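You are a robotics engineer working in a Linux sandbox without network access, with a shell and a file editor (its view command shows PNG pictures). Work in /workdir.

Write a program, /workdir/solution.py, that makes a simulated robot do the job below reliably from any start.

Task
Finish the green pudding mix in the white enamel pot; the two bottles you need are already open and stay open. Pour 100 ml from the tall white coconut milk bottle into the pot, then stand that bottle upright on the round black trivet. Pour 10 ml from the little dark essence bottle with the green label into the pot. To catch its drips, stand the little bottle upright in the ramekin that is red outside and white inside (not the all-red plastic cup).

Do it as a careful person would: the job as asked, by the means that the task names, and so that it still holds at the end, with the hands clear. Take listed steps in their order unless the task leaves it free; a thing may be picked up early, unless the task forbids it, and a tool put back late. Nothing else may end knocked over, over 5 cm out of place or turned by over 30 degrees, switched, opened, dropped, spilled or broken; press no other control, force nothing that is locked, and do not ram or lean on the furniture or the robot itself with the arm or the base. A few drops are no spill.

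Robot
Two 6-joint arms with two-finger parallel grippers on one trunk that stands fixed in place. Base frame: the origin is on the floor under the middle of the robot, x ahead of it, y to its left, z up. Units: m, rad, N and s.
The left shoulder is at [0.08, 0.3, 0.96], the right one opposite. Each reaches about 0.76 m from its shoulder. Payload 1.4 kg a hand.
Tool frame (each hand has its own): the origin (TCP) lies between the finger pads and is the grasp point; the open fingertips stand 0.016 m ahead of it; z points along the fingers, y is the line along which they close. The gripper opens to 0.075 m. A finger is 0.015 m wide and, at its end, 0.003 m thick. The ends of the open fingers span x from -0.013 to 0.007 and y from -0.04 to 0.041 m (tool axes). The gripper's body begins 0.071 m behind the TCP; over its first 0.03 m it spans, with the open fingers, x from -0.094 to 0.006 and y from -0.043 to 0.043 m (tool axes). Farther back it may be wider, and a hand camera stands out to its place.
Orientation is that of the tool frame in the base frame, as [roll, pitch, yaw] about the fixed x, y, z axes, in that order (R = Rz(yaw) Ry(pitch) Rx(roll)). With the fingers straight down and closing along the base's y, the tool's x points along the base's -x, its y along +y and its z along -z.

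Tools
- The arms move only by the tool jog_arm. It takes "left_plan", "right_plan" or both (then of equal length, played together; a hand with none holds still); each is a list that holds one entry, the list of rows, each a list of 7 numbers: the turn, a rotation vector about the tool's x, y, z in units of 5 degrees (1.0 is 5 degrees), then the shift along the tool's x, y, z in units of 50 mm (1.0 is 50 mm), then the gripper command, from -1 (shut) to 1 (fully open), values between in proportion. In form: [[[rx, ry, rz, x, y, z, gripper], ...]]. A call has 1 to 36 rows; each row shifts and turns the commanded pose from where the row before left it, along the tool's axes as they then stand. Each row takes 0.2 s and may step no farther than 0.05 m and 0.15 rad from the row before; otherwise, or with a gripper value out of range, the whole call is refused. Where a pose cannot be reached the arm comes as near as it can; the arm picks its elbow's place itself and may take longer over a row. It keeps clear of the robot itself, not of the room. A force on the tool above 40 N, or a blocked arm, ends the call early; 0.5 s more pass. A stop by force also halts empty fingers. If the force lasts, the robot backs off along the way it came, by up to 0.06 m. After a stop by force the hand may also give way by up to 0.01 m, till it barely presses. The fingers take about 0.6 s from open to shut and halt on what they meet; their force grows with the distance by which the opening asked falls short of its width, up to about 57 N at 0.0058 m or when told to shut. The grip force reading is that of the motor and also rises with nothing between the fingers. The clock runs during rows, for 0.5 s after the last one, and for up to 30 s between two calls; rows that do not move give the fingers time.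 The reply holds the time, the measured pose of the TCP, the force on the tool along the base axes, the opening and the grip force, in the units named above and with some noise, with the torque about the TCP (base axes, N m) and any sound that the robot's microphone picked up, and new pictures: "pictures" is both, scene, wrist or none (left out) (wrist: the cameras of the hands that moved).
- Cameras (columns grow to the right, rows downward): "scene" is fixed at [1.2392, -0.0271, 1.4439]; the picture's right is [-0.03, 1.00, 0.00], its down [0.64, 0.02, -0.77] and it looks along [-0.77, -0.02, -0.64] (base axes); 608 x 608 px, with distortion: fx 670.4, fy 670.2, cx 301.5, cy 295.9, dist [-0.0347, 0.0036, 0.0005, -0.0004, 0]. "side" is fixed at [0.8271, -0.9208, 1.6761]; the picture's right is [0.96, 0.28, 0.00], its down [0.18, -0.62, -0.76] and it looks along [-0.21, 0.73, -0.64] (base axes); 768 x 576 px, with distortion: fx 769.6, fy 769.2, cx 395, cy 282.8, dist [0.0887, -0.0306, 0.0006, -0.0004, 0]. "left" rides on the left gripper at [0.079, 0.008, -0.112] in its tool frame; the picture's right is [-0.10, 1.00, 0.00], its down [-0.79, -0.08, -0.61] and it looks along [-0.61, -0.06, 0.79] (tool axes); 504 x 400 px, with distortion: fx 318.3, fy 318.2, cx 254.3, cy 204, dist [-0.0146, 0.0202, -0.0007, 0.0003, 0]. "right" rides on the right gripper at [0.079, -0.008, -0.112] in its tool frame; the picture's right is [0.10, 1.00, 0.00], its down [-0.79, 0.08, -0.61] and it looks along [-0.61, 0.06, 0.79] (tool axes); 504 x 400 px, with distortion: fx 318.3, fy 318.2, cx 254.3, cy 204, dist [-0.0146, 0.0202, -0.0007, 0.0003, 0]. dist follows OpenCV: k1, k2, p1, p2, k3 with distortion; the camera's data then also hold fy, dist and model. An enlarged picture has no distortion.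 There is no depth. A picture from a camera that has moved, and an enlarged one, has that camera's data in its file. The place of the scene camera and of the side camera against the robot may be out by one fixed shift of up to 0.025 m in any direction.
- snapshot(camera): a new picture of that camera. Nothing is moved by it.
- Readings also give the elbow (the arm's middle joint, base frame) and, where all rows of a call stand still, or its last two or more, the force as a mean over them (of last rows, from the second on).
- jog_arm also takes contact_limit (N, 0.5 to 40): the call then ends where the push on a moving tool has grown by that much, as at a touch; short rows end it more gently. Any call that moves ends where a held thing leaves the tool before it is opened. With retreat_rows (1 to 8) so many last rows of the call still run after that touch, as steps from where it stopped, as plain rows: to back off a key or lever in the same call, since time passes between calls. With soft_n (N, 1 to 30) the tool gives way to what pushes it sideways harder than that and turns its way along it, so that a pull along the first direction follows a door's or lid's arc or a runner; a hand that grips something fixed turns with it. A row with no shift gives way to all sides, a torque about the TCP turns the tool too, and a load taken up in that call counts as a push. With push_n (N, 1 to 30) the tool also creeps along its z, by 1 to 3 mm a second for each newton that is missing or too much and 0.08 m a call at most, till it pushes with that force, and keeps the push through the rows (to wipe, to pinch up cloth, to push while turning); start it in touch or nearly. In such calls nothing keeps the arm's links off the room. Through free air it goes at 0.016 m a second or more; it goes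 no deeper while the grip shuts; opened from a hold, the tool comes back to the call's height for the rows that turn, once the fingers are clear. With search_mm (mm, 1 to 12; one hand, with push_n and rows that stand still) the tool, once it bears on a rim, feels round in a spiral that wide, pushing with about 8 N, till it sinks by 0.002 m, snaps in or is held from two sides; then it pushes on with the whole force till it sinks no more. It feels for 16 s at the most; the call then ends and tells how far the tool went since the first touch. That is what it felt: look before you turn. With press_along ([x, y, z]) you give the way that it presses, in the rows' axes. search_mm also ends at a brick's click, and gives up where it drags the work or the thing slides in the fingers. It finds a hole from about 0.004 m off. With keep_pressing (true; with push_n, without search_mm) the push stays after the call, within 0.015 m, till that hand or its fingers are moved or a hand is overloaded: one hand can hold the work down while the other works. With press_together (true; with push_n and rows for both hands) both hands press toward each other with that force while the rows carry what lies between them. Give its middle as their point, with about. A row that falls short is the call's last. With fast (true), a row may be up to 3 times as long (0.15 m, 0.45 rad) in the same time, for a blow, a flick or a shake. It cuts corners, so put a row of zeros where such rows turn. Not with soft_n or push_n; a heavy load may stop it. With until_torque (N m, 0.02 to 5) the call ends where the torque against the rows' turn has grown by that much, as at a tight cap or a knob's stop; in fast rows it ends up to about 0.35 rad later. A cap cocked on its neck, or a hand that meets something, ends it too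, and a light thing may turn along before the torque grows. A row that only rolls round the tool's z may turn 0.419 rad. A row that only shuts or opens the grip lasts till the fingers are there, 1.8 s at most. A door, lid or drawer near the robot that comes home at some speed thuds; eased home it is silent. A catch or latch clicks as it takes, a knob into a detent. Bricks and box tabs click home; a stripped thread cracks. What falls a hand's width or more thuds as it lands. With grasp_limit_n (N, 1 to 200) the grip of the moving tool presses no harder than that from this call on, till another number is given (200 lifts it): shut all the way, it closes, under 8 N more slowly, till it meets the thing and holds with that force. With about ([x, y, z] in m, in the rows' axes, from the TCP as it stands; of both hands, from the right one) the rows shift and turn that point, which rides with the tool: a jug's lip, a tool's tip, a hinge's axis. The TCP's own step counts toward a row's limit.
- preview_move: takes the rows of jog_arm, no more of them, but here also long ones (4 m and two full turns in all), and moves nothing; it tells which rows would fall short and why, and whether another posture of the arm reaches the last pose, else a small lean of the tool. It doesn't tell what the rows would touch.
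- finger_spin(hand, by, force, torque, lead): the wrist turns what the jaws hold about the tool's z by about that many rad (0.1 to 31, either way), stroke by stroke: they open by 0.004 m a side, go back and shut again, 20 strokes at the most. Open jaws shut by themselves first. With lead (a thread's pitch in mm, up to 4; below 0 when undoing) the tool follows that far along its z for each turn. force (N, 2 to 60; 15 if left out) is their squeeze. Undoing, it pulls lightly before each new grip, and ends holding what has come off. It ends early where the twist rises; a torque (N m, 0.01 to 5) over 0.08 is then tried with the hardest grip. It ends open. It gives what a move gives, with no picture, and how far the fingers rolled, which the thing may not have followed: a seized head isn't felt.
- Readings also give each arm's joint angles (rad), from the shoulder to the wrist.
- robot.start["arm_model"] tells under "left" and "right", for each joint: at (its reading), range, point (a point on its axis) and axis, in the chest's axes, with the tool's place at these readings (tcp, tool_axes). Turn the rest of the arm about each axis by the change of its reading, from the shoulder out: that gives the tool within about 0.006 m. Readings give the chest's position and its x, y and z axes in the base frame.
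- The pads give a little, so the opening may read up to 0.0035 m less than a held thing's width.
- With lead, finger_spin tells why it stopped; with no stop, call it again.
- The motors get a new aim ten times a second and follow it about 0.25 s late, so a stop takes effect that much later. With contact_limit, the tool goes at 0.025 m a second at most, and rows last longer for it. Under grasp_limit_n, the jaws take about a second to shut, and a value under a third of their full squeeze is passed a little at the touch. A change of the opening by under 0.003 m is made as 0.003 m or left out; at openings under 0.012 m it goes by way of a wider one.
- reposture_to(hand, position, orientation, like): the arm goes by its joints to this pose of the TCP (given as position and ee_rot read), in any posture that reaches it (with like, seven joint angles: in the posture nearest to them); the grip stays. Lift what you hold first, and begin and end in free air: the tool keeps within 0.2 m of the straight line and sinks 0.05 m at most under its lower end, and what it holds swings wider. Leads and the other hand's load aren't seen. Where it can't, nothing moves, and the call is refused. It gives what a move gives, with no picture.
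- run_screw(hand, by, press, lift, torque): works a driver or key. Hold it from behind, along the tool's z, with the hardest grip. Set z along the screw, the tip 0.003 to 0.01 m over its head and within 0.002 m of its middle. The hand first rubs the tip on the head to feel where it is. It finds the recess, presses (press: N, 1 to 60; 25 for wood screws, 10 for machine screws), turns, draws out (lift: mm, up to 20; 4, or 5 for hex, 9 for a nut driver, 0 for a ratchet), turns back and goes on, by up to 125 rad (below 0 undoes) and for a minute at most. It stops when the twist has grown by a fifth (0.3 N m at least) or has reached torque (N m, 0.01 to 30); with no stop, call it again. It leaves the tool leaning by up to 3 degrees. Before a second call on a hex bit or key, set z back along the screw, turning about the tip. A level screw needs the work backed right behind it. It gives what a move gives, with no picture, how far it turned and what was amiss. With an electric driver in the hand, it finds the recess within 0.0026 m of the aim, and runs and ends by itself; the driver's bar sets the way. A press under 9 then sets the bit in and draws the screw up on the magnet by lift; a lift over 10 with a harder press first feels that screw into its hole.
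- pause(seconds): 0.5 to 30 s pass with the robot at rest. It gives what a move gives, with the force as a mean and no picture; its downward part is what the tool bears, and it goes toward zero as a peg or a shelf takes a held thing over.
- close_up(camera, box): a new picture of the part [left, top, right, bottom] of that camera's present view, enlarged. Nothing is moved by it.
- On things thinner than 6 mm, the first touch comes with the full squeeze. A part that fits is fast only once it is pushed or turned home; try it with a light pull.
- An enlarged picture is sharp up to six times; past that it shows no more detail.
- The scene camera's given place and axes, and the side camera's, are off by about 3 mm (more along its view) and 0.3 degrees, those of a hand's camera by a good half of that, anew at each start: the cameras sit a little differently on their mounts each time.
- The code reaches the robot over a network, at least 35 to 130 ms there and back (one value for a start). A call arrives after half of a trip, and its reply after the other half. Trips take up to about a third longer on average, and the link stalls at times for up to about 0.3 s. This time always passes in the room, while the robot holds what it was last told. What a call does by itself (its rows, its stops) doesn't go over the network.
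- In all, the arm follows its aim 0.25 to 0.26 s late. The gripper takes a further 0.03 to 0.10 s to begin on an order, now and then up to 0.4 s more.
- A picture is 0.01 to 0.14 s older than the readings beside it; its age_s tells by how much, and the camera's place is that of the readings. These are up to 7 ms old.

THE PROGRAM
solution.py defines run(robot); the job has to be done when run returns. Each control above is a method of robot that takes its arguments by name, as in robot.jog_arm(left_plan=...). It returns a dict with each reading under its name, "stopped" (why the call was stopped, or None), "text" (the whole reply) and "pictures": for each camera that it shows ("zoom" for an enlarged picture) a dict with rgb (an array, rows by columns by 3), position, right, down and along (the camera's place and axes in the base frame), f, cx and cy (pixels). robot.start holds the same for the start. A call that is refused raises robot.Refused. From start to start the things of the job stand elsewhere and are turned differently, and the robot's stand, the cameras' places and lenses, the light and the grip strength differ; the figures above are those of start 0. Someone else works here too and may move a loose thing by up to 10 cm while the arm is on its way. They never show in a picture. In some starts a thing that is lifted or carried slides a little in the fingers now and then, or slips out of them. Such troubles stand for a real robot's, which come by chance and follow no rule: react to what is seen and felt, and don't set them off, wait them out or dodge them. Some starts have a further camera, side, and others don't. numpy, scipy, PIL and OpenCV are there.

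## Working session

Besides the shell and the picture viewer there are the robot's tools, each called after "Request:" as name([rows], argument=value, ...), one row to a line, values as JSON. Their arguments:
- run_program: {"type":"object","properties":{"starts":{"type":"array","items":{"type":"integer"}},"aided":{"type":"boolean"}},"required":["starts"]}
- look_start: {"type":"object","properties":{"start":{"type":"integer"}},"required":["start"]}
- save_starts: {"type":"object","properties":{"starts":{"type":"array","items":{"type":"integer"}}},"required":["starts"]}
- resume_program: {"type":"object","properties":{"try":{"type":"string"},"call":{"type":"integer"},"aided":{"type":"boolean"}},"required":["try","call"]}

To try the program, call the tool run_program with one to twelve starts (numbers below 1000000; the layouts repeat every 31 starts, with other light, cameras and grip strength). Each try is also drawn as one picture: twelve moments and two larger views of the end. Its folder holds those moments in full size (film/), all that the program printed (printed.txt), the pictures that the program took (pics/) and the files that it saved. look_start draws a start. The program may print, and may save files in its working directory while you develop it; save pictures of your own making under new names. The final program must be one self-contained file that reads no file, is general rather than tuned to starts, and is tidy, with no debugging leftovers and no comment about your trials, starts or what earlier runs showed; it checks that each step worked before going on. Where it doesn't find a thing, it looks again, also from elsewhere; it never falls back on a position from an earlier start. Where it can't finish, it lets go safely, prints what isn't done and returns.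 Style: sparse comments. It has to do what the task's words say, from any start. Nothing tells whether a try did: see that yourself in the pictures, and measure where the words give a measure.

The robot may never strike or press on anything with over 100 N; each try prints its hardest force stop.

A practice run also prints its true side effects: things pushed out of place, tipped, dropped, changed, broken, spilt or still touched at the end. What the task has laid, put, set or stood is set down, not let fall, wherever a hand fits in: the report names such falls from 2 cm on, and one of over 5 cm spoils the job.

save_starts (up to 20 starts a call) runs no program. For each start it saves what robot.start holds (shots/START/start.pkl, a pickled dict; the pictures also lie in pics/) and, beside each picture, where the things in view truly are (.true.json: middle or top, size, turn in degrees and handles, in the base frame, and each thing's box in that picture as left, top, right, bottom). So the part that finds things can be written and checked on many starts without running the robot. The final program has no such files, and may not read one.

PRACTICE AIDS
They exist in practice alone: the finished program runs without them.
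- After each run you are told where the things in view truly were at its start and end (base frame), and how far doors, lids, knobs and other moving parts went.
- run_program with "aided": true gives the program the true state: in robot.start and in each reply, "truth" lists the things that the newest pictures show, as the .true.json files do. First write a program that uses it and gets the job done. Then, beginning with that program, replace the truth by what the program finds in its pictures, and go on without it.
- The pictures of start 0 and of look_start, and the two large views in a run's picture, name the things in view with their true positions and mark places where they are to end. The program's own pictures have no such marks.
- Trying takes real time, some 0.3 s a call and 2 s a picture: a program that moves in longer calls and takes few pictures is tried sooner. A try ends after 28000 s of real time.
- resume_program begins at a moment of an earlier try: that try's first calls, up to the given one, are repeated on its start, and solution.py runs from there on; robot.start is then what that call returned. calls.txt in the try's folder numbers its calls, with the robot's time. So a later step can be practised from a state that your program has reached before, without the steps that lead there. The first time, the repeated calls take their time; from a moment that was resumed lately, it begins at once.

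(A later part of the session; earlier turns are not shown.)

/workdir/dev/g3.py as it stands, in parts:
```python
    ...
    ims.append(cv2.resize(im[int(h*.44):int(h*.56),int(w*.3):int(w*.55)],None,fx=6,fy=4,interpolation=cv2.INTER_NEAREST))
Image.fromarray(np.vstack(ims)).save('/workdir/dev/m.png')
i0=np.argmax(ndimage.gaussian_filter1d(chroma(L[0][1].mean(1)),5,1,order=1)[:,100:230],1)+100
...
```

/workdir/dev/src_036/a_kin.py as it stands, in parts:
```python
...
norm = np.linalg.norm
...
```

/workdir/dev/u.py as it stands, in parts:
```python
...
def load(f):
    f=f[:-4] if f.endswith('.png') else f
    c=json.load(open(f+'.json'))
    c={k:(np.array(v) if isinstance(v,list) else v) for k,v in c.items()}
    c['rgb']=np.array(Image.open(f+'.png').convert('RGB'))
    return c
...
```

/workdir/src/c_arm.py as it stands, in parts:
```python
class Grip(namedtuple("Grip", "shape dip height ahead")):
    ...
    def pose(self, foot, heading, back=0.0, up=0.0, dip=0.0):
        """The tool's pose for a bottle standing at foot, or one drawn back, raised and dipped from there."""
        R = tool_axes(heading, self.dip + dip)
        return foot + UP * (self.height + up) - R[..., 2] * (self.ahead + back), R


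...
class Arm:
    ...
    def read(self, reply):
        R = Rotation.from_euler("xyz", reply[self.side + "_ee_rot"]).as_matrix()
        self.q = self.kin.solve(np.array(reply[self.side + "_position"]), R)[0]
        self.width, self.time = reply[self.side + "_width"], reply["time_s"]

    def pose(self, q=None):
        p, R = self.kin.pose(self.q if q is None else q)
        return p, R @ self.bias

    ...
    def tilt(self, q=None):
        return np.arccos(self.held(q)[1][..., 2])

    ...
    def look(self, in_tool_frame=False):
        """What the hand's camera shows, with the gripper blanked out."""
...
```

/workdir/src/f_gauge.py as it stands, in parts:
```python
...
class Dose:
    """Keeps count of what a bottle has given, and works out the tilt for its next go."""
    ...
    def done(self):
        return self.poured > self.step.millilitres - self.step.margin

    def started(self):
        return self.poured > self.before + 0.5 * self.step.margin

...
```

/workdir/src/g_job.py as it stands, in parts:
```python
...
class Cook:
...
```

```bash
cd /workdir; cat > dev/x_roll.py <<'E'
STEPS=[STEPS[1]._replace(millilitres=19)]
_REC=[]
_wanted=Dose.wanted
Dose.wanted=lambda s:min(_wanted(s),1.0 if s.started() else 3.5)
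_eg=Cook.end_go
def _end_go(c,arm,dose):
    v=arm.look();q=arm.q.copy();tilt=arm.tilt();b=dose.poured
    _eg(c,arm,dose)
    _REC.append(dict(rgb=v.rgb.astype(np.uint8),view={k:x for k,x in v.__dict__.items() if k not in('rgb','log') and not (hasattr(x,'shape') and x.size>1e5 and x.dtype!=bool)},q=q,tilt=tilt,gain=dose.poured-b,poured=dose.poured,pose=arm.pose(q),grip=tuple(arm.grip[1:]),x=arm.label.x.copy(),rest=arm.q.copy()))
    import pickle;pickle.dump(_REC,open('rec.pkl','wb'))
    if len(_REC)>=26 or dose.done(): raise RuntimeError('end of exp')
Cook.end_go=_end_go
Dose.HOLD=1.4
_ex=Dose.excess
def _excess(s,w): return (w+np.sqrt(w**2+4*w/(s.step.flow*3)))/2
Dose.excess=_excess
E
dev/build.sh dev dev/x_roll.py; sed -n 1,75p src/b_see.py
```

```text
1459 solution.py


def blur(image, sigma):
    return cv2.GaussianBlur(image, (0, 0), sigma)


class View:
    """One picture, freed of distortion, with the place and axes of its camera."""

    def __init__(self, picture, shift=0.0, shrink=1.0):
        rgb = np.asarray(picture["rgb"], np.float32)
        self.focal = np.array([picture["f"], picture.get("fy", picture["f"])], float)
        self.middle = np.array([picture["cx"], picture["cy"]], float)
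        if "dist" in picture:
            K = np.array([[self.focal[0], 0, self.middle[0]], [0, self.focal[1], self.middle[1]], [0, 0, 1]])
            maps = cv2.initUndistortRectifyMap(K, np.array(picture["dist"], float), None, K, rgb.shape[1::-1], cv2.CV_32FC1)
            rgb = cv2.remap(rgb, *maps, cv2.INTER_CUBIC, borderMode=cv2.BORDER_REPLICATE).clip(0, 255)
        if shrink < 1:
            rgb = cv2.resize(rgb, None, fx=shrink, fy=shrink, interpolation=cv2.INTER_AREA)
            self.focal, self.middle = self.focal * shrink, (self.middle + 0.5) * shrink - 0.5
        self.rgb, self.size = rgb, np.array(rgb.shape[1::-1])
        self.log = blur(np.log(rgb + 15), 0.7)
        self.eye = np.array(picture["position"], float) + shift
        self.axes = np.array([picture["right"], picture["down"], picture["along"]], float)
        self.free = np.ones(rgb.shape[:2], np.uint8)
        self.cache = {}

    def project(self, points):
        d = (points - self.eye) @ self.axes.T
        return self.middle + self.focal * d[..., :2] / np.maximum(d[..., 2:], 1e-3)

    def scale(self, point):
        """Pixels to the metre at a point."""
        return self.focal[0] / max((point - self.eye) @ self.axes[2], 0.02)

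    def hide_balls(self, middles, radii):
        for middle, radius in zip(middles, radii):
            if (middle - self.eye) @ self.axes[2] > 2 * radius:
                cv2.circle(self.free, self.project(middle).astype(int).tolist(), int(radius * self.scale(middle)), 0, -1)

    def hide_hull(self, points):
        cv2.fillConvexPoly(self.free, cv2.convexHull(self.project(points).astype(np.int32)), 0)

    def pick(self, image, uv):
        u, v = np.moveaxis(np.clip(uv + 0.5, 0, self.size - 1).astype(int), -1, 0)
        return image[v, u]

    def shows(self, uv, unhidden=True):
        return ((uv > 1) & (uv < self.size - 2)).all(-1) & (self.pick(self.free, uv) >= unhidden)

    @staticmethod
    def sample(image, uv):
        at = [uv[..., 1], uv[..., 0]]
        return np.stack([ndimage.map_coordinates(image[..., i], at, order=1, mode="nearest") for i in range(3)], -1)

    def edges(self, sigma):
        """Cosine and sine of twice the edge direction, fading out on faint edges."""
        if sigma not in self.cache:
            gx, gy = (cv2.Sobel(self.log, cv2.CV_32F, *order, scale=1 / 8) for order in ((1, 0), (0, 1)))
            xx, yy, xy = (gx * gx).mean(2), (gy * gy).mean(2), (gx * gy).mean(2)
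            self.cache[sigma] = blur(np.dstack([xx - yy, 2 * xy]) / (xx + yy + 0.04 ** 2)[..., None], sigma)
        return self.cache[sigma]

    def colours(self):
        """How far each pixel is of each colour that the things are known by."""
        if "colours" not in self.cache:
            rgb = blur(self.rgb, 0.8) + 3
            some = rgb[(self.free > 0) | (self.free.mean() < 0.1)][::7]
            bright = some[some.min(1) >= np.percentile(some.min(1), 88)]
            rgb = rgb / np.median(bright / bright.mean(1, keepdims=True), 0)
            r, g, b = np.moveaxis(rgb / rgb.mean(2, keepdims=True), 2, 0)
            light = rgb.mean(2) / np.median(some.mean(1))
            plain = ramp(np.maximum(np.maximum(r, g), b) - np.minimum(np.minimum(r, g), b), 0.4, 0.22)
            self.cache["colours"] = {
                "white": plain * ramp(light, 0.3, 1.2),
```

Request:
run_program(starts=[226,228,223], aided=true)

```text
start 226: the program ran to its end; ended at 335 s after 303 calls; force stops 0; side effects: pandan tipped; pandan is still touched; picture: runs/038_start226/film.png
truly, at the start (base frame, m): coconut milk bottle middle [0.686, -0.064, 0.859], turned -45.0 degrees; enamel pot middle [0.652, 0.17, 0.806], turned -45.0 degrees; trivet top [0.636, -0.263, 0.778], turned -32.0 degrees; pandan essence bottle middle [0.446, 0.11, 0.805], turned -99.0 degrees; ramekin middle [0.366, -0.013, 0.783], turned -2.0 degrees; fluted pudding mould middle [0.352, 0.409, 0.795], turned -45.0 degrees; lid middle [0.552, 0.368, 0.767], turned -45.0 degrees; trivet middle [0.636, -0.263, 0.769], turned -32.0 degrees; banana slice middle [0.496, 0.519, 0.768], turned -167.0 degrees; banana slice middle [0.53, 0.51, 0.768], turned -178.0 degrees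; banana slice middle [0.476, 0.548, 0.768], turned -150.0 degrees; banana slice middle [0.509, 0.553, 0.768], turned -141.0 degrees; banana slice middle [0.561, 0.525, 0.768], turned 141.0 degrees; banana slice middle [0.54, 0.55, 0.768], turned -117.0 degrees; plate for the banana slices middle [0.525, 0.561, 0.77], turned -45.0 degrees; banana slice middle [0.479, 0.582, 0.768], turned 125.0 degrees
truly, at the end (base frame, m): coconut milk bottle middle [0.686, -0.064, 0.859], turned -45.0 degrees; enamel pot middle [0.652, 0.17, 0.806], turned -45.0 degrees; trivet top [0.636, -0.263, 0.778], turned -32.0 degrees; pandan essence bottle middle [0.676, 0.203, 0.934], turned -111.0 degrees; ramekin middle [0.366, -0.013, 0.783], turned -2.0 degrees; whisk middle [0.752, 0.29, 0.784], turned -47.0 degrees; lid middle [0.552, 0.368, 0.767], turned -45.0 degrees; lid middle [0.799, 0.021, 0.768], turned -45.0 degrees; agar box flap middle [0.746, 0.477, 0.835], turned to -0.0 degrees (shut 0.0, open 150.0); box of agar powder middle [0.748, 0.479, 0.797], turned -45.0 degrees; yellow pudding cup middle [0.935, 0.298, 0.783], turned -45.0 degrees; orange pudding cup middle [1.004, 0.235, 0.783], turned -28.0 degrees; banana slice middle [0.53, 0.51, 0.768], turned -178.0 degrees; banana slice middle [0.561, 0.525, 0.768], turned 141.0 degrees; lid middle [0.873, 0.52, 0.824], turned -45.0 degrees; empty agar box middle [0.937, 0.456, 0.797], turned -45.0 degrees
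truly, parts that move: cartridge cover turns from 0 (shut) to 120 (open) degrees: -0 at the start, -0 to -0 on the way, -0 at the end; gas knob turns from 0 (shut) to 170 (open) degrees: 0 at the start, 0 to 0 on the way, 0 at the end; cartridge lock slides from 0 (shut) to 10 (open) mm: 0 at the start, 0 to 0 on the way, 0 at the end; agar box flap turns from 0 (shut) to 150 (open) degrees: -0 at the start, -0 to -0 on the way, -0 at the end; agar box flap turns from 0 (shut) to 150 (open) degrees: -0 at the start, -0 to -0 on the way, -0 at the end; agar box flap turns from 0 (shut) to 150 (open) degrees: 110 at the start, 110 to 110 on the way, 110 at the end

start 228: the program ran to its end; ended at 405 s after 326 calls; force stops 0; side effects: pandan tipped; pandan is still touched; picture: runs/038_start228/film.png
truly, at the start (base frame, m): coconut milk bottle middle [0.766, -0.093, 0.859], turned -51.0 degrees; enamel pot middle [0.758, 0.134, 0.806], turned -45.0 degrees; trivet top [0.654, -0.213, 0.778], turned 34.0 degrees; pandan essence bottle middle [0.549, 0.064, 0.805], turned -9.0 degrees; ramekin middle [0.441, -0.006, 0.783], turned 127.0 degrees; fluted pudding mould middle [0.458, 0.373, 0.795], turned -45.0 degrees; cartridge cover middle [0.382, 0.569, 0.842], turned to -0.0 degrees (shut 0.0, open 120.0); cartridge lock middle [0.402, 0.56, 0.798], slid to 0.0 (shut 0.0, open 0.01); lid middle [0.658, 0.332, 0.767], turned -45.0 degrees; trivet middle [0.654, -0.213, 0.769], turned 34.0 degrees; banana slice middle [0.602, 0.484, 0.768], turned -167.0 degrees; banana slice middle [0.582, 0.512, 0.768], turned -150.0 degrees; banana slice middle [0.636, 0.475, 0.768], turned -178.0 degrees; banana slice middle [0.615, 0.518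, 0.768], turned -141.0 degrees; banana slice middle [0.585, 0.547, 0.768], turned 125.0 degrees; plate for the banana slices middle [0.631, 0.525, 0.77], turned -45.0 degrees
truly, at the end (base frame, m): coconut milk bottle middle [0.766, -0.093, 0.859], turned -51.0 degrees; enamel pot middle [0.758, 0.134, 0.806], turned -45.0 degrees; trivet top [0.654, -0.213, 0.778], turned 34.0 degrees; pandan essence bottle middle [0.742, 0.17, 0.928], turned -19.0 degrees; ramekin middle [0.441, -0.006, 0.783], turned 127.0 degrees; whisk middle [0.859, 0.255, 0.784], turned -47.0 degrees; lid middle [0.658, 0.332, 0.767], turned -45.0 degrees; lid middle [0.905, -0.014, 0.768], turned -45.0 degrees; box of agar powder middle [0.854, 0.444, 0.797], turned -45.0 degrees; yellow pudding cup middle [1.041, 0.263, 0.783], turned -45.0 degrees; banana slice middle [0.636, 0.475, 0.768], turned -178.0 degrees; banana slice middle [0.668, 0.489, 0.768], turned 141.0 degrees; fluted pudding mould middle [0.458, 0.373, 0.795], turned -45.0 degrees; banana slice middle [0.602, 0.484, 0.768], turned -167.0 degrees; banana slice middle [0.682, 0.521, 0.768], turned -139.0 degrees; banana slice middle [0.646, 0.515, 0.768], turned -117.0 degrees
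truly, parts that move: cartridge cover turns from 0 (shut) to 120 (open) degrees: -0 at the start, -0 to -0 on the way, -0 at the end; cartridge lock slides from 0 (shut) to 10 (open) mm: 0 at the start, 0 to 0 on the way, 0 at the end; gas knob turns from 0 (shut) to 170 (open) degrees: 0 at the start, 0 to 0 on the way, 0 at the end

start 223: the program ran to its end; ended at 354 s after 279 calls; force stops 0; side effects: pandan tipped; pandan is still touched; something was spilt; picture: runs/038_start223/film.png
truly, at the start (base frame, m): coconut milk bottle middle [0.721, -0.099, 0.859], turned -45.0 degrees; enamel pot middle [0.687, 0.134, 0.806], turned -45.0 degrees; trivet top [0.656, -0.252, 0.778], turned -35.0 degrees; pandan essence bottle middle [0.34, 0.112, 0.805], turned 140.0 degrees; ramekin middle [0.484, -0.035, 0.783], turned -41.0 degrees; fluted pudding mould middle [0.387, 0.373, 0.795], turned -45.0 degrees; lid middle [0.587, 0.332, 0.767], turned -45.0 degrees; banana slice middle [0.531, 0.484, 0.768], turned -167.0 degrees; gas knob middle [0.189, 0.456, 0.807], turned to 0.0 degrees (shut 0.0, open 170.0); banana slice middle [0.511, 0.512, 0.768], turned -150.0 degrees; banana slice middle [0.565, 0.475, 0.768], turned -178.0 degrees; cartridge lock middle [0.331, 0.56, 0.798], slid to 0.0 (shut 0.0, open 0.01); trivet middle [0.656, -0.252, 0.769], turned -35.0 degrees; cartridge cover middle [0.312, 0.569, 0.842], turned to -0.0 degrees (shut 0.0, open 120.0); banana slice middle [0.544, 0.518, 0.768], turned -141.0 degrees; gas cartridge middle [0.295, 0.564, 0.807], turned -45.0 degrees
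truly, at the end (base frame, m): coconut milk bottle middle [0.721, -0.099, 0.859], turned -45.0 degrees; enamel pot middle [0.687, 0.134, 0.806], turned -45.0 degrees; trivet top [0.656, -0.252, 0.778], turned -35.0 degrees; pandan essence bottle middle [0.687, 0.154, 0.944], turned 165.0 degrees; ramekin middle [0.484, -0.035, 0.783], turned -41.0 degrees; whisk middle [0.788, 0.255, 0.784], turned -47.0 degrees; lid middle [0.587, 0.332, 0.767], turned -45.0 degrees; lid middle [0.834, -0.014, 0.768], turned -45.0 degrees; agar box flap middle [0.781, 0.442, 0.835], turned to -0.0 degrees (shut 0.0, open 150.0); box of agar powder middle [0.783, 0.444, 0.797], turned -45.0 degrees; yellow pudding cup middle [0.97, 0.263, 0.783], turned -45.0 degrees; banana slice middle [0.565, 0.475, 0.768], turned -178.0 degrees; orange pudding cup middle [1.039, 0.199, 0.783], turned -28.0 degrees; measuring jug middle [1.037, -0.03, 0.832], turned -35.0 degrees; fluted pudding mould middle [0.387, 0.373, 0.795], turned -45.0 degrees; banana slice middle [0.531, 0.484, 0.768], turned -167.0 degrees
truly, parts that move: gas knob turns from 0 (shut) to 170 (open) degrees: 0 at the start, 0 to 0 on the way, 0 at the end; cartridge lock slides from 0 (shut) to 10 (open) mm: 0 at the start, 0 to 0 on the way, 0 at the end; cartridge cover turns from 0 (shut) to 120 (open) degrees: -0 at the start, -0 to -0 on the way, -0 at the end; agar box flap turns from 0 (shut) to 150 (open) degrees: -0 at the start, -0 to -0 on the way, -0 at the end; agar box flap turns from 0 (shut) to 150 (open) degrees: -0 at the start, -0 to -0 on the way, -0 at the end; agar box flap turns from 0 (shut) to 150 (open) degrees: 110 at the start, 110 to 110 on the way, 110 at the end
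```

```bash
cd /workdir; cat > dev/r1.py <<'E'
import sys,pickle,numpy as np,cv2
from scipy.spatial.transform import Rotation as Ro
np.set_printoptions(precision=2,suppress=True,linewidth=200)
for d in sys.argv[1:]:
    rec=pickle.load(open(d+'/rec.pkl','rb'));print('==',d,len(rec))
    sift=cv2.SIFT_create(3000,contrastThreshold=0.01)
    def feats(r):
        g=cv2.cvtColor(r['rgb'],cv2.COLOR_RGB2GRAY);return sift.detectAndCompute(g,r['view']['free'])
    ref=rec[len(rec)//2];k0,d0=feats(ref);v0=ref['view']
    for r in rec:
        k,de=feats(r);m=cv2.BFMatcher().knnMatch(d0,de,2);m=[a for a,b in m if a.distance<0.7*b.distance]
        u0=np.array([k0[a.queryIdx].pt for a in m]);u=np.array([k[a.trainIdx].pt for a in m])
        ray=np.c_[(u0-v0['middle'])/v0['focal'],np.ones(len(u0))]@v0['axes']
        t=np.where(ray[:,2]<-0.15,(0.775-v0['eye'][2])/ray[:,2],0.7).clip(0,0.7);P=v0['eye']+ray*t[:,None]
        v=r['view']
        from scipy.optimize import least_squares
        # bottle pixels: near the held bottle
        p,R=ref['pose'];dip,h,ah=ref['grip'];ax=-np.array([np.cos(dip),0,np.sin(dip)])
        B=np.array([p+R@(np.array([0,0,ah])+(z-h)*ax) for z in np.linspace(0,0.09,10)])
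        un=ray/np.linalg.norm(ray,axis=1)[:,None];off=B[None]-v0['eye'];miss=np.linalg.norm(np.cross(off,un[:,None]),axis=-1).min(1);ok=miss>0.022
        def f(x):
            T=Ro.from_rotvec(x[:3]).as_matrix();dd=(P[ok]-v['eye']-x[3:])@(v['axes']@T.T).T
            return np.r_[(v['middle']+v['focal']*dd[:,:2]/dd[:,2:]-u[ok]).ravel(),x[3:]/0.002]
        s=least_squares(f,np.zeros(6),loss='cauchy',x_scale=[.01]*3+[.003]*3);T=Ro.from_rotvec(s.x[:3]).as_matrix()
        p,R=r['pose'];dip=r['grip'][0];ax=-np.array([np.cos(dip),0,np.sin(dip)])
        true=np.degrees(np.arccos((T@R@ax)[2]));rd=np.degrees(np.arccos((R@ax)[2]))
        print('read %.2f (%.2f) true %.2f diff %+.2f'%(np.degrees(r['tilt']),rd,true,true-rd),'gain %.2f cum %.2f'%(r['gain'],r['poured']),'rot(tool)',np.degrees(s.x[:3]@R),'n',ok.sum())
E
python dev/r1.py runs/038_start226 runs/038_start228 runs/038_start223
```

```text
== runs/038_start226 26Traceback (most recent call last):
  File "/workdir/dev/r1.py", line 9, in <module>
    ref=rec[len(rec)//2];k0,d0=feats(ref);v0=ref['view']
                               ~~~~~^^^^^
  File "/workdir/dev/r1.py", line 8, in feats
    g=cv2.cvtColor(r['rgb'],cv2.COLOR_RGB2GRAY);return sift.detectAndCompute(g,r['view']['free'])
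                                                                               ~~~~~~~~~^^^^^^^^
KeyError: 'free'
```

```bash
cd /workdir; python - <<'E'
s=open('dev/r1.py').read()
s=s.replace("return sift.detectAndCompute(g,r['view']['free'])","return sift.detectAndCompute(g,MASK)").replace("    def feats(r):","    MASK=np.ones((400,504),np.uint8);MASK[250:]=0\n    def feats(r):")
open('dev/r1.py','w').write(s)
import pickle,cv2,numpy as np
ims=[]
for n in (226,228,223):
    rec=pickle.load(open(f'runs/038_start{n}/rec.pkl','rb'));ims.append(rec[len(rec)//2]['rgb'])
cv2.imwrite('dev/m.png',np.hstack(ims)[...,::-1])
E
python dev/r1.py runs/038_start226 runs/038_start228 runs/038_start223 | sed 's/rot(tool)//'
```

```text
== runs/038_start226 26
read 79.18 (79.19) true 78.46 diff -0.73 gain 0.05 cum 0.05  [ 0.83 -0.58 -0.02] n 147
read 81.34 (81.28) true 80.55 diff -0.72 gain 0.05 cum 0.09  [ 0.71 -0.56 -0.09] n 182
read 83.19 (83.15) true 82.69 diff -0.46 gain -0.01 cum 0.08  [ 0.38 -0.44 -0.03] n 211
read 84.96 (84.95) true 84.69 diff -0.26 gain 2.35 cum 2.43  [ 0.15 -0.27 -0.04] n 249
read 85.37 (85.40) true 85.20 diff -0.20 gain -1.58 cum 0.84  [ 0.1  -0.22 -0.03] n 269
read 85.37 (85.41) true 85.10 diff -0.31 gain -0.24 cum 0.60  [ 0.26 -0.27 -0.03] n 253
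read 85.92 (85.84) true 85.69 diff -0.15 gain 1.23 cum 1.83  [ 0.07 -0.16 -0.04] n 243
read 86.15 (86.14) true 85.97 diff -0.17 gain 0.21 cum 2.04  [ 0.16 -0.17  0.02] n 290
read 86.74 (86.76) true 86.65 diff -0.11 gain 1.68 cum 3.71  [ 0.13 -0.13  0.05] n 279
read 86.85 (86.86) true 86.76 diff -0.10 gain 0.90 cum 4.61  [ 0.09 -0.1   0.  ] n 293
read 87.48 (87.44) true 87.41 diff -0.02 gain -0.15 cum 4.47  [-0.01 -0.05  0.  ] n 338
read 87.29 (87.36) true 87.34 diff -0.01 gain 0.07 cum 4.54  [-0.02 -0.05  0.01] n 347
read 87.75 (87.74) true 87.73 diff -0.01 gain 0.26 cum 4.80  [ 0.02 -0.03  0.02] n 337
read 88.09 (88.08) true 88.08 diff -0.00 gain -0.35 cum 4.45  [-0. -0. -0.] n 677
read 88.24 (88.24) true 88.31 diff +0.07 gain 0.99 cum 5.44  [-0.07  0.06  0.  ] n 354
read 88.64 (88.59) true 88.57 diff -0.02 gain 0.20 cum 5.64  [ 0.    0.   -0.04] n 354
read 88.91 (88.94) true 89.08 diff +0.14 gain 2.54 cum 8.18  [-0.13  0.11  0.01] n 301
read 89.31 (89.34) true 89.48 diff +0.13 gain -0.14 cum 8.04  [-0.09  0.15 -0.01] n 321
read 89.72 (89.69) true 89.91 diff +0.22 gain 0.63 cum 8.66  [-0.11  0.23  0.03] n 317
read 89.86 (89.84) true 90.11 diff +0.27 gain -0.04 cum 8.63  [-0.14  0.27  0.06] n 296
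read 90.27 (90.22) true 90.51 diff +0.29 gain -0.11 cum 8.52  [-0.17  0.31  0.01] n 285
read 90.40 (90.48) true 90.78 diff +0.30 gain 0.95 cum 9.47  [-0.22  0.29  0.03] n 280
read 90.88 (90.83) true 91.22 diff +0.39 gain 0.37 cum 9.84  [-0.23  0.35  0.1 ] n 262
read 90.93 (90.95) true 91.27 diff +0.32 gain -0.02 cum 9.82  [-0.2   0.31  0.04] n 292
read 91.47 (91.48) true 91.98 diff +0.50 gain 1.30 cum 11.12  [-0.16  0.44  0.22] n 238
read 91.78 (91.74) true 92.33 diff +0.59 gain 0.31 cum 11.43  [-0.29  0.58  0.12] n 243
== runs/038_start228 26
read 79.19 (79.34) true 77.71 diff -1.64 gain 0.07 cum 0.07  [ 2.8  -0.12 -0.28] n 103
read 81.05 (79.94) true 78.04 diff -1.90 gain -0.04 cum 0.03  [ 2.69 -0.49 -0.39] n 108
read 81.95 (81.81) true 80.24 diff -1.57 gain 0.02 cum 0.05  [ 2.79 -0.1  -0.11] n 106
read 83.48 (83.72) true 82.24 diff -1.48 gain -0.02 cum 0.03  [3.32 0.1  0.19] n 130
read 85.61 (85.14) true 84.03 diff -1.11 gain -0.02 cum 0.01  [2.52 0.06 0.23] n 171
read 86.93 (87.12) true 86.08 diff -1.04 gain -0.03 cum -0.02  [2.43 0.09 0.2 ] n 153
read 88.97 (89.06) true 88.27 diff -0.79 gain 1.50 cum 1.48  [2.48 0.22 0.46] n 147
read 89.38 (84.81) true 83.63 diff -1.18 gain -0.24 cum 1.24  [2.68 0.23 0.46] n 143
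read 79.75 (79.67) true 79.19 diff -0.48 gain -0.02 cum 1.22  [ 0.12 -0.18 -0.45] n 82
read 81.41 (81.35) true 80.88 diff -0.47 gain 0.13 cum 1.34  [ 0.04 -0.23 -0.46] n 105
read 83.44 (83.49) true 82.97 diff -0.52 gain 0.07 cum 1.41  [ 0.09 -0.25 -0.48] n 136
read 85.05 (85.40) true 85.07 diff -0.34 gain -0.04 cum 1.37  [-0.01 -0.19 -0.33] n 151
read 87.16 (87.16) true 86.90 diff -0.26 gain -0.03 cum 1.34  [ 0.05 -0.09 -0.25] n 168
read 89.40 (89.25) true 89.25 diff +0.00 gain 1.62 cum 2.96  [0. 0. 0.] n 433
read 89.71 (89.75) true 89.72 diff -0.03 gain 2.06 cum 5.02  [ 0.01  0.01 -0.03] n 225
read 89.92 (89.85) true 89.80 diff -0.05 gain 0.09 cum 5.11  [ 0.09  0.01 -0.02] n 193
read 90.10 (90.25) true 90.18 diff -0.07 gain -0.32 cum 4.78  [-0.   -0.03 -0.08] n 197
read 90.30 (90.02) true 90.03 diff +0.01 gain 0.28 cum 5.06  [ 0.04  0.06 -0.  ] n 194
read 90.48 (90.39) true 90.44 diff +0.05 gain 2.26 cum 7.32  [-0.    0.07  0.02] n 170
read 90.88 (90.91) true 91.07 diff +0.16 gain 0.38 cum 7.70  [-0.14  0.1   0.06] n 178
read 91.01 (92.90) true 92.98 diff +0.08 gain 0.67 cum 8.37  [-0.07  0.07  0.02] n 171
read 91.41 (91.57) true 91.44 diff -0.13 gain -0.18 cum 8.19  [ 0.08 -0.02 -0.12] n 187
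read 91.66 (91.07) true 90.92 diff -0.15 gain 0.09 cum 8.28  [ 0.14 -0.03 -0.1 ] n 169
read 91.60 (91.39) true 91.31 diff -0.08 gain 0.10 cum 8.38  [ 0.07  0.   -0.07] n 182
read 91.86 (92.08) true 91.90 diff -0.18 gain 1.01 cum 9.39  [ 0.15 -0.01 -0.14] n 171
read 92.34 (92.93) true 92.84 diff -0.09 gain -0.11 cum 9.28  [ 0.08 -0.   -0.07] n 190
== runs/038_start223 26
read 78.88 (78.76) true 77.21 diff -1.55 gain -0.02 cum -0.02  [ 2.09 -0.77 -0.24] n 79
read 80.72 (80.63) true 79.79 diff -0.85 gain -0.08 cum -0.10  [ 1.56 -0.41  0.14] n 116
read 82.52 (82.45) true 81.97 diff -0.47 gain 0.05 cum -0.05  [ 0.81 -0.27  0.07] n 122
read 84.27 (84.59) true 84.31 diff -0.28 gain 1.92 cum 1.86  [ 0.27 -0.24 -0.05] n 144
read 84.48 (84.36) true 84.02 diff -0.34 gain -1.05 cum 0.82  [ 0.31 -0.24 -0.11] n 152
read 84.72 (85.68) true 85.38 diff -0.30 gain 0.28 cum 1.09  [ 0.47 -0.17  0.  ] n 178
read 85.08 (85.17) true 84.89 diff -0.28 gain 0.18 cum 1.27  [ 0.5  -0.14  0.01] n 143
read 85.47 (84.51) true 84.30 diff -0.21 gain 0.40 cum 1.67  [ 0.38 -0.17  0.07] n 138
read 84.78 (84.72) true 84.62 diff -0.10 gain 0.20 cum 1.87  [ 0.3  -0.1   0.13] n 149
read 85.25 (85.17) true 84.92 diff -0.25 gain 0.72 cum 2.59  [ 0.24 -0.18 -0.07] n 169
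read 85.57 (85.66) true 85.66 diff -0.00 gain 1.05 cum 3.64  [ 0.15 -0.    0.1 ] n 215
read 85.94 (86.00) true 85.94 diff -0.06 gain 1.08 cum 4.73  [ 0.12 -0.11  0.08] n 202
read 86.58 (86.49) true 86.45 diff -0.04 gain 0.12 cum 4.85  [ 0.07 -0.07  0.04] n 214
read 87.05 (86.96) true 86.95 diff -0.01 gain 1.53 cum 6.38  [ 0.   -0.01 -0.  ] n 491
read 87.39 (87.53) true 87.54 diff +0.01 gain 0.85 cum 7.23  [-0.01  0.07 -0.05] n 220
read 87.97 (88.78) true 88.93 diff +0.14 gain 0.61 cum 7.84  [-0.11  0.14  0.03] n 221
read 88.39 (88.47) true 88.48 diff +0.01 gain 0.25 cum 8.10  [-0.03  0.04 -0.03] n 254
read 88.46 (88.48) true 88.47 diff -0.01 gain 0.49 cum 8.59  [ 0.01  0.06 -0.05] n 210
read 89.12 (89.25) true 89.31 diff +0.07 gain 1.06 cum 9.65  [-0.11  0.1  -0.05] n 212
read 89.54 (89.41) true 89.48 diff +0.07 gain 0.94 cum 10.59  [-0.15  0.08 -0.05] n 179
read 89.96 (90.10) true 90.31 diff +0.22 gain 0.67 cum 11.26  [-0.16  0.2   0.06] n 190
read 90.46 (90.36) true 90.49 diff +0.14 gain 0.56 cum 11.82  [-0.15  0.17 -0.04] n 196
read 90.41 (90.87) true 91.02 diff +0.14 gain -0.13 cum 11.69  [-0.17  0.17 -0.03] n 185
read 90.94 (90.44) true 90.62 diff +0.18 gain 0.23 cum 11.91  [-0.15  0.15  0.04] n 211
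read 90.84 (90.85) true 91.09 diff +0.25 gain 0.03 cum 11.94  [-0.21  0.23  0.04] n 205
read 91.17 (91.30) true 91.45 diff +0.15 gain 0.90 cum 12.85  [-0.25  0.18 -0.08] n 163
```

```bash
cd /workdir; grep -v "follow\|window\|cand\|inspect\|find\|look\|refine" runs/038_start223/log.txt | cut -c1-150 | grep -v "roll\|GAUGE" | awk 'NR<6 || NR%3==0' | head -24; ls runs/038_start223/film; ls runs/038_start223/pics | tail -12; ls runs/037_start226/pics | sed -n '360,380p'
```

```text
[14 7s p16] choose ('left', 33, 0.04)
[18 25s p19] align essence bottle [ 2.6  0.6 -7.7]
[18 25s p19] choose ('left', 33, 0.04)
[24 34s p21] align essence bottle [ 6.3 -1.1 -9. ]
[26 37s p21] opening 0.0 0.0335
[27 38s p22] grasp True (np.float64(32.9), array([42. ,  4.2]))
[30 42s p24] weigh 0.087 [ 1.6 -2.3  2.  -0.9  1.8  0.4]
[37 51s p28] track esse True [ 0.  -0.4  0.3 -1.6 -1.8] match 0.89
[67 83s p52] track esse True [ 0.7 -0.3  0.6 -1.3 -2.3] match 0.89
[94 114s p73] track esse True [-1.6 -1.1  0.8 -1.5 -2.1] match 0.84
[121 149s p94] track esse True [ 0.2 -1.3 -0.3 -0.3 -8. ] match 0.85
[148 184s p115] track esse True [ 0.1 -1.7  0.  -0.  -8.7] match 0.84
[175 219s p136] track esse True [ 0.2 -1.7 -0.  -0.  -9.7] match 0.84
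[202 255s p157] track esse True [-1.5 -2.  -0.   0.2 -9.5] match 0.81
[229 291s p178] track esse True [-1.7 -1.6 -0.3  0.1 -9.7] match 0.80
[256 328s p199] track esse True [-1.5 -1.6  0.   0.  -9.6] match 0.82
[279 352s p218] Traceback (most recent call last):
         ~~~~^^^^^^^^^^^^^^^
    ~~~~~~~^^^^^^
    ~~~~~~~~~^^^^^^^^^^^^^^^^^
  File "solution.py", line 1211, in pour
  File "solution.py", line 1454, in _end_go
RuntimeError: end of exp
00_0s.png
01_14s.png
02_28s.png
03_42s.png
04_62s.png
05_87s.png
06_109s.png
07_137s.png
08_183s.png
09_230s.png
10_290s.png
11_354s.png
308_left.json
308_left.png
309_zoom.json
309_zoom.png
310_zoom.json
310_zoom.png
311_zoom.json
311_zoom.png
312_zoom.json
312_zoom.png
313_zoom.json
313_zoom.png
266_zoom.png
267_zoom.json
267_zoom.png
268_zoom.json
268_zoom.png
269_zoom.json
269_zoom.png
273_left.json
273_left.png
274_zoom.json
274_zoom.png
275_zoom.json
275_zoom.png
276_zoom.json
276_zoom.png
277_zoom.json
277_zoom.png
278_zoom.json
278_zoom.png
279_zoom.json
279_zoom.png
```

View /workdir/runs/038_start223/film.png

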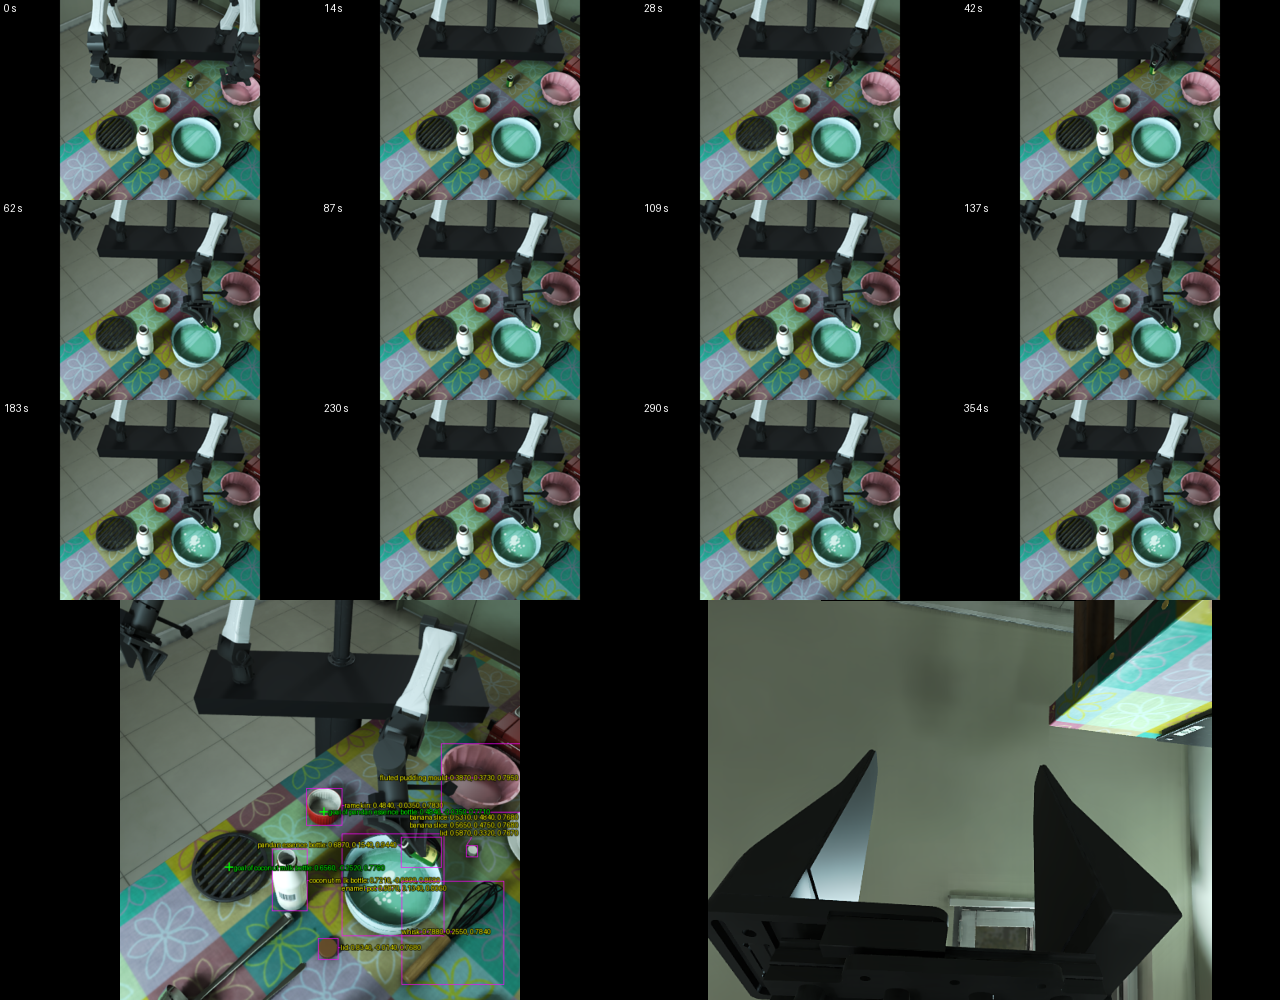

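```bash
cd /workdir; ls runs/038_start223/pics/*left.png | tr '\n' ' ' | sed 's/runs.038_start223.pics.//g'; grep "held\|pour plan" runs/038_start223/log.txt | cut -c1-170; grep "track" runs/038_start223/log.txt | sed -n '4,12p'; cat dev/mont.py
```

```text
000_left.png 020_left.png 025_left.png 028_left.png 031_left.png 034_left.png 042_left.png 052_left.png 055_left.png 063_left.png 066_left.png 074_left.png 077_left.png 085_left.png 088_left.png 096_left.png 099_left.png 107_left.png 109_left.png 117_left.png 120_left.png 128_left.png 131_left.png 138_left.png 141_left.png 148_left.png 151_left.png 158_left.png 161_left.png 168_left.png 171_left.png 178_left.png 181_left.png 188_left.png 191_left.png 198_left.png 201_left.png 208_left.png 211_left.png 218_left.png 220_left.png 228_left.png 230_left.png 238_left.png 240_left.png 248_left.png 250_left.png 257_left.png 260_left.png 267_left.png 269_left.png 277_left.png 279_left.png 286_left.png 289_left.png 296_left.png 298_left.png 306_left.png 308_left.png [28 38s p23] held grasp essence bottle centre err(tool) [-13.3  -5.  -14.5] tilt 0 0.2 w 0.0335
[31 42s p25] held lifted essence bottle centre err(tool) [-12.1  -6.2 -13.5] tilt 0 0.8 w 0.0335
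[33 42s p27] pour plan [ 0.387  0.944  1.049  0.157  1.982 -1.026] cost 0.44 hidden 0.48 mouth [-18.1  10.  184.6]
[58 72s p45] track esse True [ 0.5 -0.4  0.4 -1.5 -2.7] match 0.89
[67 83s p52] track esse True [ 0.7 -0.3  0.6 -1.3 -2.3] match 0.89
[76 93s p59] track esse True [ 0.  -0.7  0.4 -1.4 -1.8] match 0.89
[85 104s p66] track esse True [ 0.3 -0.2  0.3 -1.8 -2. ] match 0.89
[94 114s p73] track esse True [-1.6 -1.1  0.8 -1.5 -2.1] match 0.84
[103 126s p80] track esse True [-1.8 -0.8 -0.6 -0.6 -5.4] match 0.84
[112 137s p87] track esse True [ 0.1 -0.8 -0.7 -0.7 -6.7] match 0.85
[121 149s p94] track esse True [ 0.2 -1.3 -0.3 -0.3 -8. ] match 0.85
[130 160s p101] track esse True [ 0.4 -1.3 -0.3  0.1 -8.7] match 0.85
import sys
from PIL import Image, ImageDraw
def mont(files,out,cols,w=None,labels=None):
    ims=[Image.open(f).convert('RGB') if isinstance(f,str) else Image.fromarray(f) for f in files]
    if w: ims=[i.resize((w,int(i.height*w/i.width)),Image.LANCZOS) for i in ims]
    W=max(i.width for i in ims);H=max(i.height for i in ims)
    rows=(len(ims)+cols-1)//cols
    m=Image.new('RGB',(W*cols,H*rows))
    for k,i in enumerate(ims):
        lab=labels[k] if labels else (files[k].split('/')[-1][:-4] if isinstance(files[k],str) else str(k))
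        ImageDraw.Draw(i).text((3,3),str(lab),fill=(255,255,0))
        m.paste(i,((k%cols)*W,(k//cols)*H))
    m.save(out)
if __name__=='__main__':
    mont(sys.argv[3:],'/workdir/dev/m.png',int(sys.argv[1]),int(sys.argv[2]) or None)
```

```bash
cd /workdir/runs/038_start223/pics; python /workdir/dev/mont.py 3 440 034_left.png 052_left.png 096_left.png 109_left.png 168_left.png 306_left.png
```

```text
(no output)
```

View /workdir/dev/m.png

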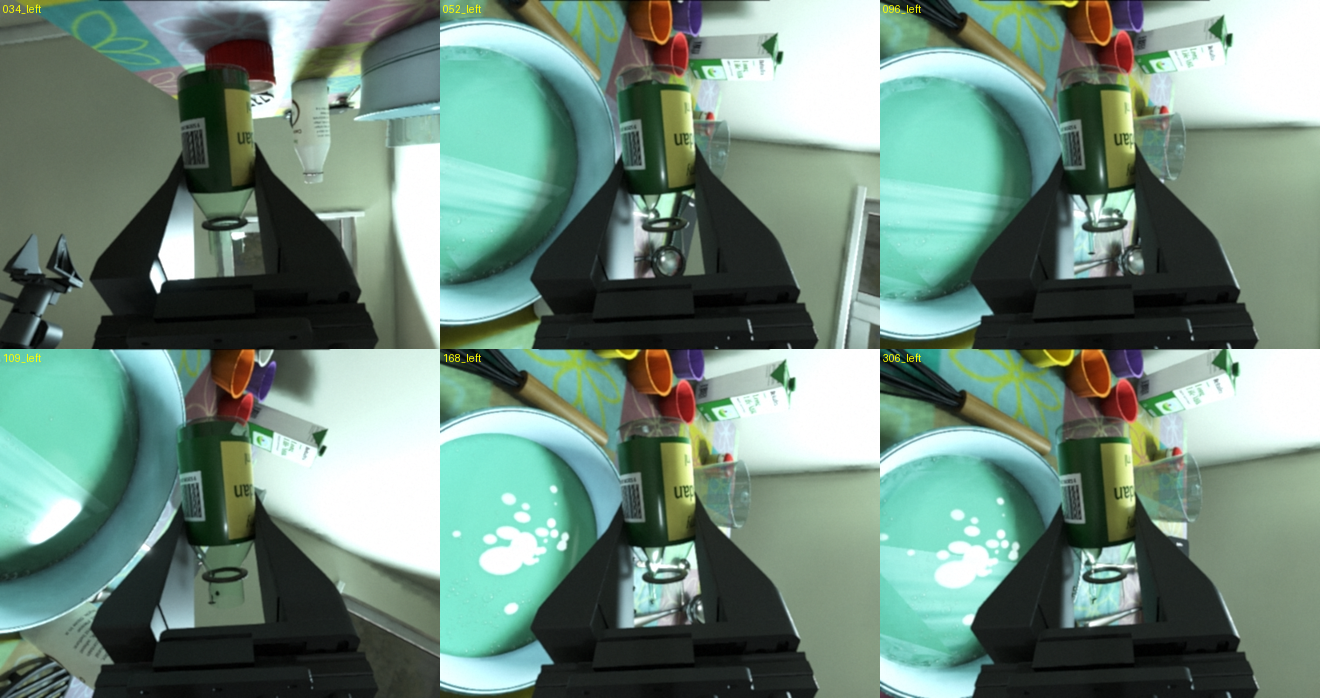

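```bash
cd /workdir; grep "window\|GAUGE" runs/037_start226/log.txt | tail -56 | sed 's/\[[0-9]* [0-9]*s p[0-9]*\]//; s/ *window //' | awk '/GAUGE/{print line " => " $0; line=""; next}{line=line " | " $0}' | cut -c1-200; echo;  grep "window\|GAUGE" runs/038_start226/log.txt | sed 's/\[[0-9]* [0-9]*s p[0-9]*\]//; s/ *window //' | awk '/GAUGE/{print line " => " $0; line=""; next}{line=line " | " $0}' | cut -c1-200 | head -12; grep -n "GAUGE" runs/037_start226/log.txt | tail -9; ls runs/037_start226/pics | grep png | tail -80 | tr '\n' ' '
```

```text
 | scene 11 48.7 0.4 | scene 9 49.0 0.4 | scene 12 48.0 0.4 | side 12 47.7 0.4 | side 12 48.3 0.3 | side 12 47.7 0.4 =>  GAUGE 4.94 +- 0.08
 | scene 12 48.7 0.7 | scene 11 49.1 0.9 | scene 12 48.1 0.6 | side 12 47.8 0.7 | side 12 48.4 0.6 | side 12 47.8 0.7 =>  GAUGE 7.37 +- 0.15
 | scene 12 48.7 0.7 | scene 9 49.1 0.9 | scene 12 48.1 0.6 | side 12 47.8 0.7 | side 12 48.4 0.6 | side 12 47.8 0.8 =>  GAUGE 7.93 +- 0.14
 | scene 12 48.7 0.7 | scene 10 49.0 0.9 | scene 12 48.1 0.5 | side 12 47.8 0.7 | side 12 48.4 0.6 | side 12 47.8 0.8 =>  GAUGE 7.90 +- 0.12
 | scene 12 48.7 0.7 | scene 9 49.0 1.0 | scene 12 48.1 0.6 | side 12 47.8 0.7 | side 12 48.4 0.6 | side 12 47.8 0.8 =>  GAUGE 7.96 +- 0.15
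 | scene 12 48.7 0.7 | scene 10 49.0 1.0 | scene 12 48.1 0.5 | side 12 47.8 0.7 | side 12 48.4 0.6 | side 12 47.8 0.8 =>  GAUGE 7.93 +- 0.15
 | scene 12 48.7 0.7 | scene 10 49.0 0.9 | scene 12 48.1 0.6 | side 12 47.8 0.7 | side 12 48.4 0.6 | side 12 47.8 0.7 =>  GAUGE 7.91 +- 0.15
 | scene 12 48.8 0.8 | scene 9 49.1 0.9 | scene 12 48.2 0.6 | side 12 47.9 0.7 | side 12 48.5 0.6 | side 12 47.9 0.8 =>  GAUGE 11.50 +- 0.14

 | scene 12 44.7 0.9 | scene 12 45.3 0.9 | scene 12 44.3 0.9 | side 12 43.7 1.1 | side 11 40.0 0.7 | side 12 43.8 0.9 =>  GAUGE set 6
 | scene 12 44.7 0.9 | scene 12 45.3 0.9 | scene 12 44.3 0.8 | side 12 43.8 1.1 | side 12 44.5 0.8 | side 12 43.8 0.9 =>  GAUGE 0.04 +- 0.14
 | scene 12 44.7 0.9 | scene 12 45.3 0.9 | scene 12 44.3 0.9 | side 12 43.8 1.1 | side 11 44.4 0.7 | side 12 43.8 0.9 =>  GAUGE 0.09 +- 0.16
 | scene 12 44.7 0.9 | scene 12 45.3 0.9 | scene 12 44.3 0.9 | side 12 43.9 1.1 | side 12 44.5 0.8 | side 12 43.8 0.9 =>  GAUGE 0.07 +- 0.13
 | scene 12 44.8 1.0 | scene 12 45.4 0.9 | scene 12 44.4 0.9 | side 12 43.9 1.0 | side 10 35.5 0.8 | side 12 43.7 0.9 =>  GAUGE 2.33 +- 0.16
 | scene 12 44.7 0.9 | scene 12 45.3 0.9 | scene 12 44.3 0.9 | side 12 43.8 1.1 | side 11 44.5 0.8 | side 12 43.8 0.9 =>  GAUGE 0.81 +- 0.15
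 | scene 12 44.8 0.9 | scene 12 45.3 0.9 | scene 12 44.3 0.8 | side 12 43.8 1.1 | side 11 40.0 0.7 | side 12 43.6 0.9 =>  GAUGE 0.58 +- 0.12
 | scene 12 44.8 0.9 | scene 12 45.4 0.9 | scene 12 44.4 0.9 | side 12 43.8 1.1 | side 10 35.5 0.8 | side 12 43.8 0.9 =>  GAUGE 1.76 +- 0.15
 | scene 12 44.8 0.9 | scene 12 45.4 0.9 | scene 12 44.3 0.9 | side 12 43.9 1.1 | side 10 35.5 0.7 | side 12 43.8 0.9 =>  GAUGE 1.96 +- 0.16
 | scene 12 44.9 0.9 | scene 12 45.4 0.9 | scene 12 44.4 0.9 | side 12 43.7 1.1 | side 9 35.6 0.8 | side 12 43.7 0.9 =>  GAUGE 3.57 +- 0.14
 | scene 12 44.9 0.9 | scene 12 45.5 0.9 | scene 12 44.5 0.9 | side 12 44.0 1.1 | side 9 35.6 0.8 | side 12 43.9 0.9 =>  GAUGE 4.43 +- 0.17
 | scene 12 44.9 0.9 | scene 11 45.4 0.9 | scene 12 44.5 0.9 | side 12 44.1 1.1 | side 9 35.6 0.8 | side 12 43.9 0.9 =>  GAUGE 4.29 +- 0.18
319:[248 264s p183] GAUGE 0.96 +- 0.08
330:[257 274s p190] GAUGE 4.94 +- 0.08
341:[266 285s p197] GAUGE 7.37 +- 0.15
352:[275 297s p204] GAUGE 7.93 +- 0.14
363:[284 308s p211] GAUGE 7.90 +- 0.12
374:[293 319s p218] GAUGE 7.96 +- 0.15
385:[302 330s p225] GAUGE 7.93 +- 0.15
396:[311 341s p232] GAUGE 7.91 +- 0.15
407:[320 352s p239] GAUGE 11.50 +- 0.14
265_zoom.png 266_zoom.png 267_zoom.png 268_zoom.png 269_zoom.png 273_left.png 274_zoom.png 275_zoom.png 276_zoom.png 277_zoom.png 278_zoom.png 279_zoom.png 283_left.png 284_zoom.png 285_zoom.png 286_zoom.png 287_zoom.png 288_zoom.png 289_zoom.png 292_left.png 293_zoom.png 294_zoom.png 295_zoom.png 296_zoom.png 297_zoom.png 298_zoom.png 302_left.png 303_zoom.png 304_zoom.png 305_zoom.png 306_zoom.png 307_zoom.png 308_zoom.png 311_left.png 313_zoom.png 314_zoom.png 315_zoom.png 316_zoom.png 317_zoom.png 318_zoom.png 321_left.png 322_zoom.png 323_zoom.png 324_zoom.png 325_zoom.png 326_zoom.png 327_zoom.png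 331_left.png 332_zoom.png 333_zoom.png 334_zoom.png 335_zoom.png 336_zoom.png 337_zoom.png 340_left.png 341_zoom.png 342_zoom.png 343_zoom.png 344_zoom.png 345_zoom.png 346_zoom.png 347_scene.png 348_scene.png 349_side.png 350_zoom.png 351_zoom.png 353_left.png 354_scene.png 355_scene.png 356_side.png 358_left.png 365_left.png 368_scene.png 369_side.png 370_zoom.png 371_zoom.png 372_scene.png 373_side.png 374_scene.png 375_side.png 
```

```bash
cd /workdir/runs/037_start226/pics; python /workdir/dev/mont.py 4 330 256_zoom.png 265_zoom.png 275_zoom.png 285_zoom.png 304_zoom.png 323_zoom.png 333_zoom.png 342_zoom.png; ls | grep png | sed -n '175,200p' | tr '\n' ' '
```

```text
259_zoom.png 260_zoom.png 263_left.png 264_zoom.png 265_zoom.png 266_zoom.png 267_zoom.png 268_zoom.png 269_zoom.png 273_left.png 274_zoom.png 275_zoom.png 276_zoom.png 277_zoom.png 278_zoom.png 279_zoom.png 283_left.png 284_zoom.png 285_zoom.png 286_zoom.png 287_zoom.png 288_zoom.png 289_zoom.png 292_left.png 293_zoom.png 294_zoom.png 
```

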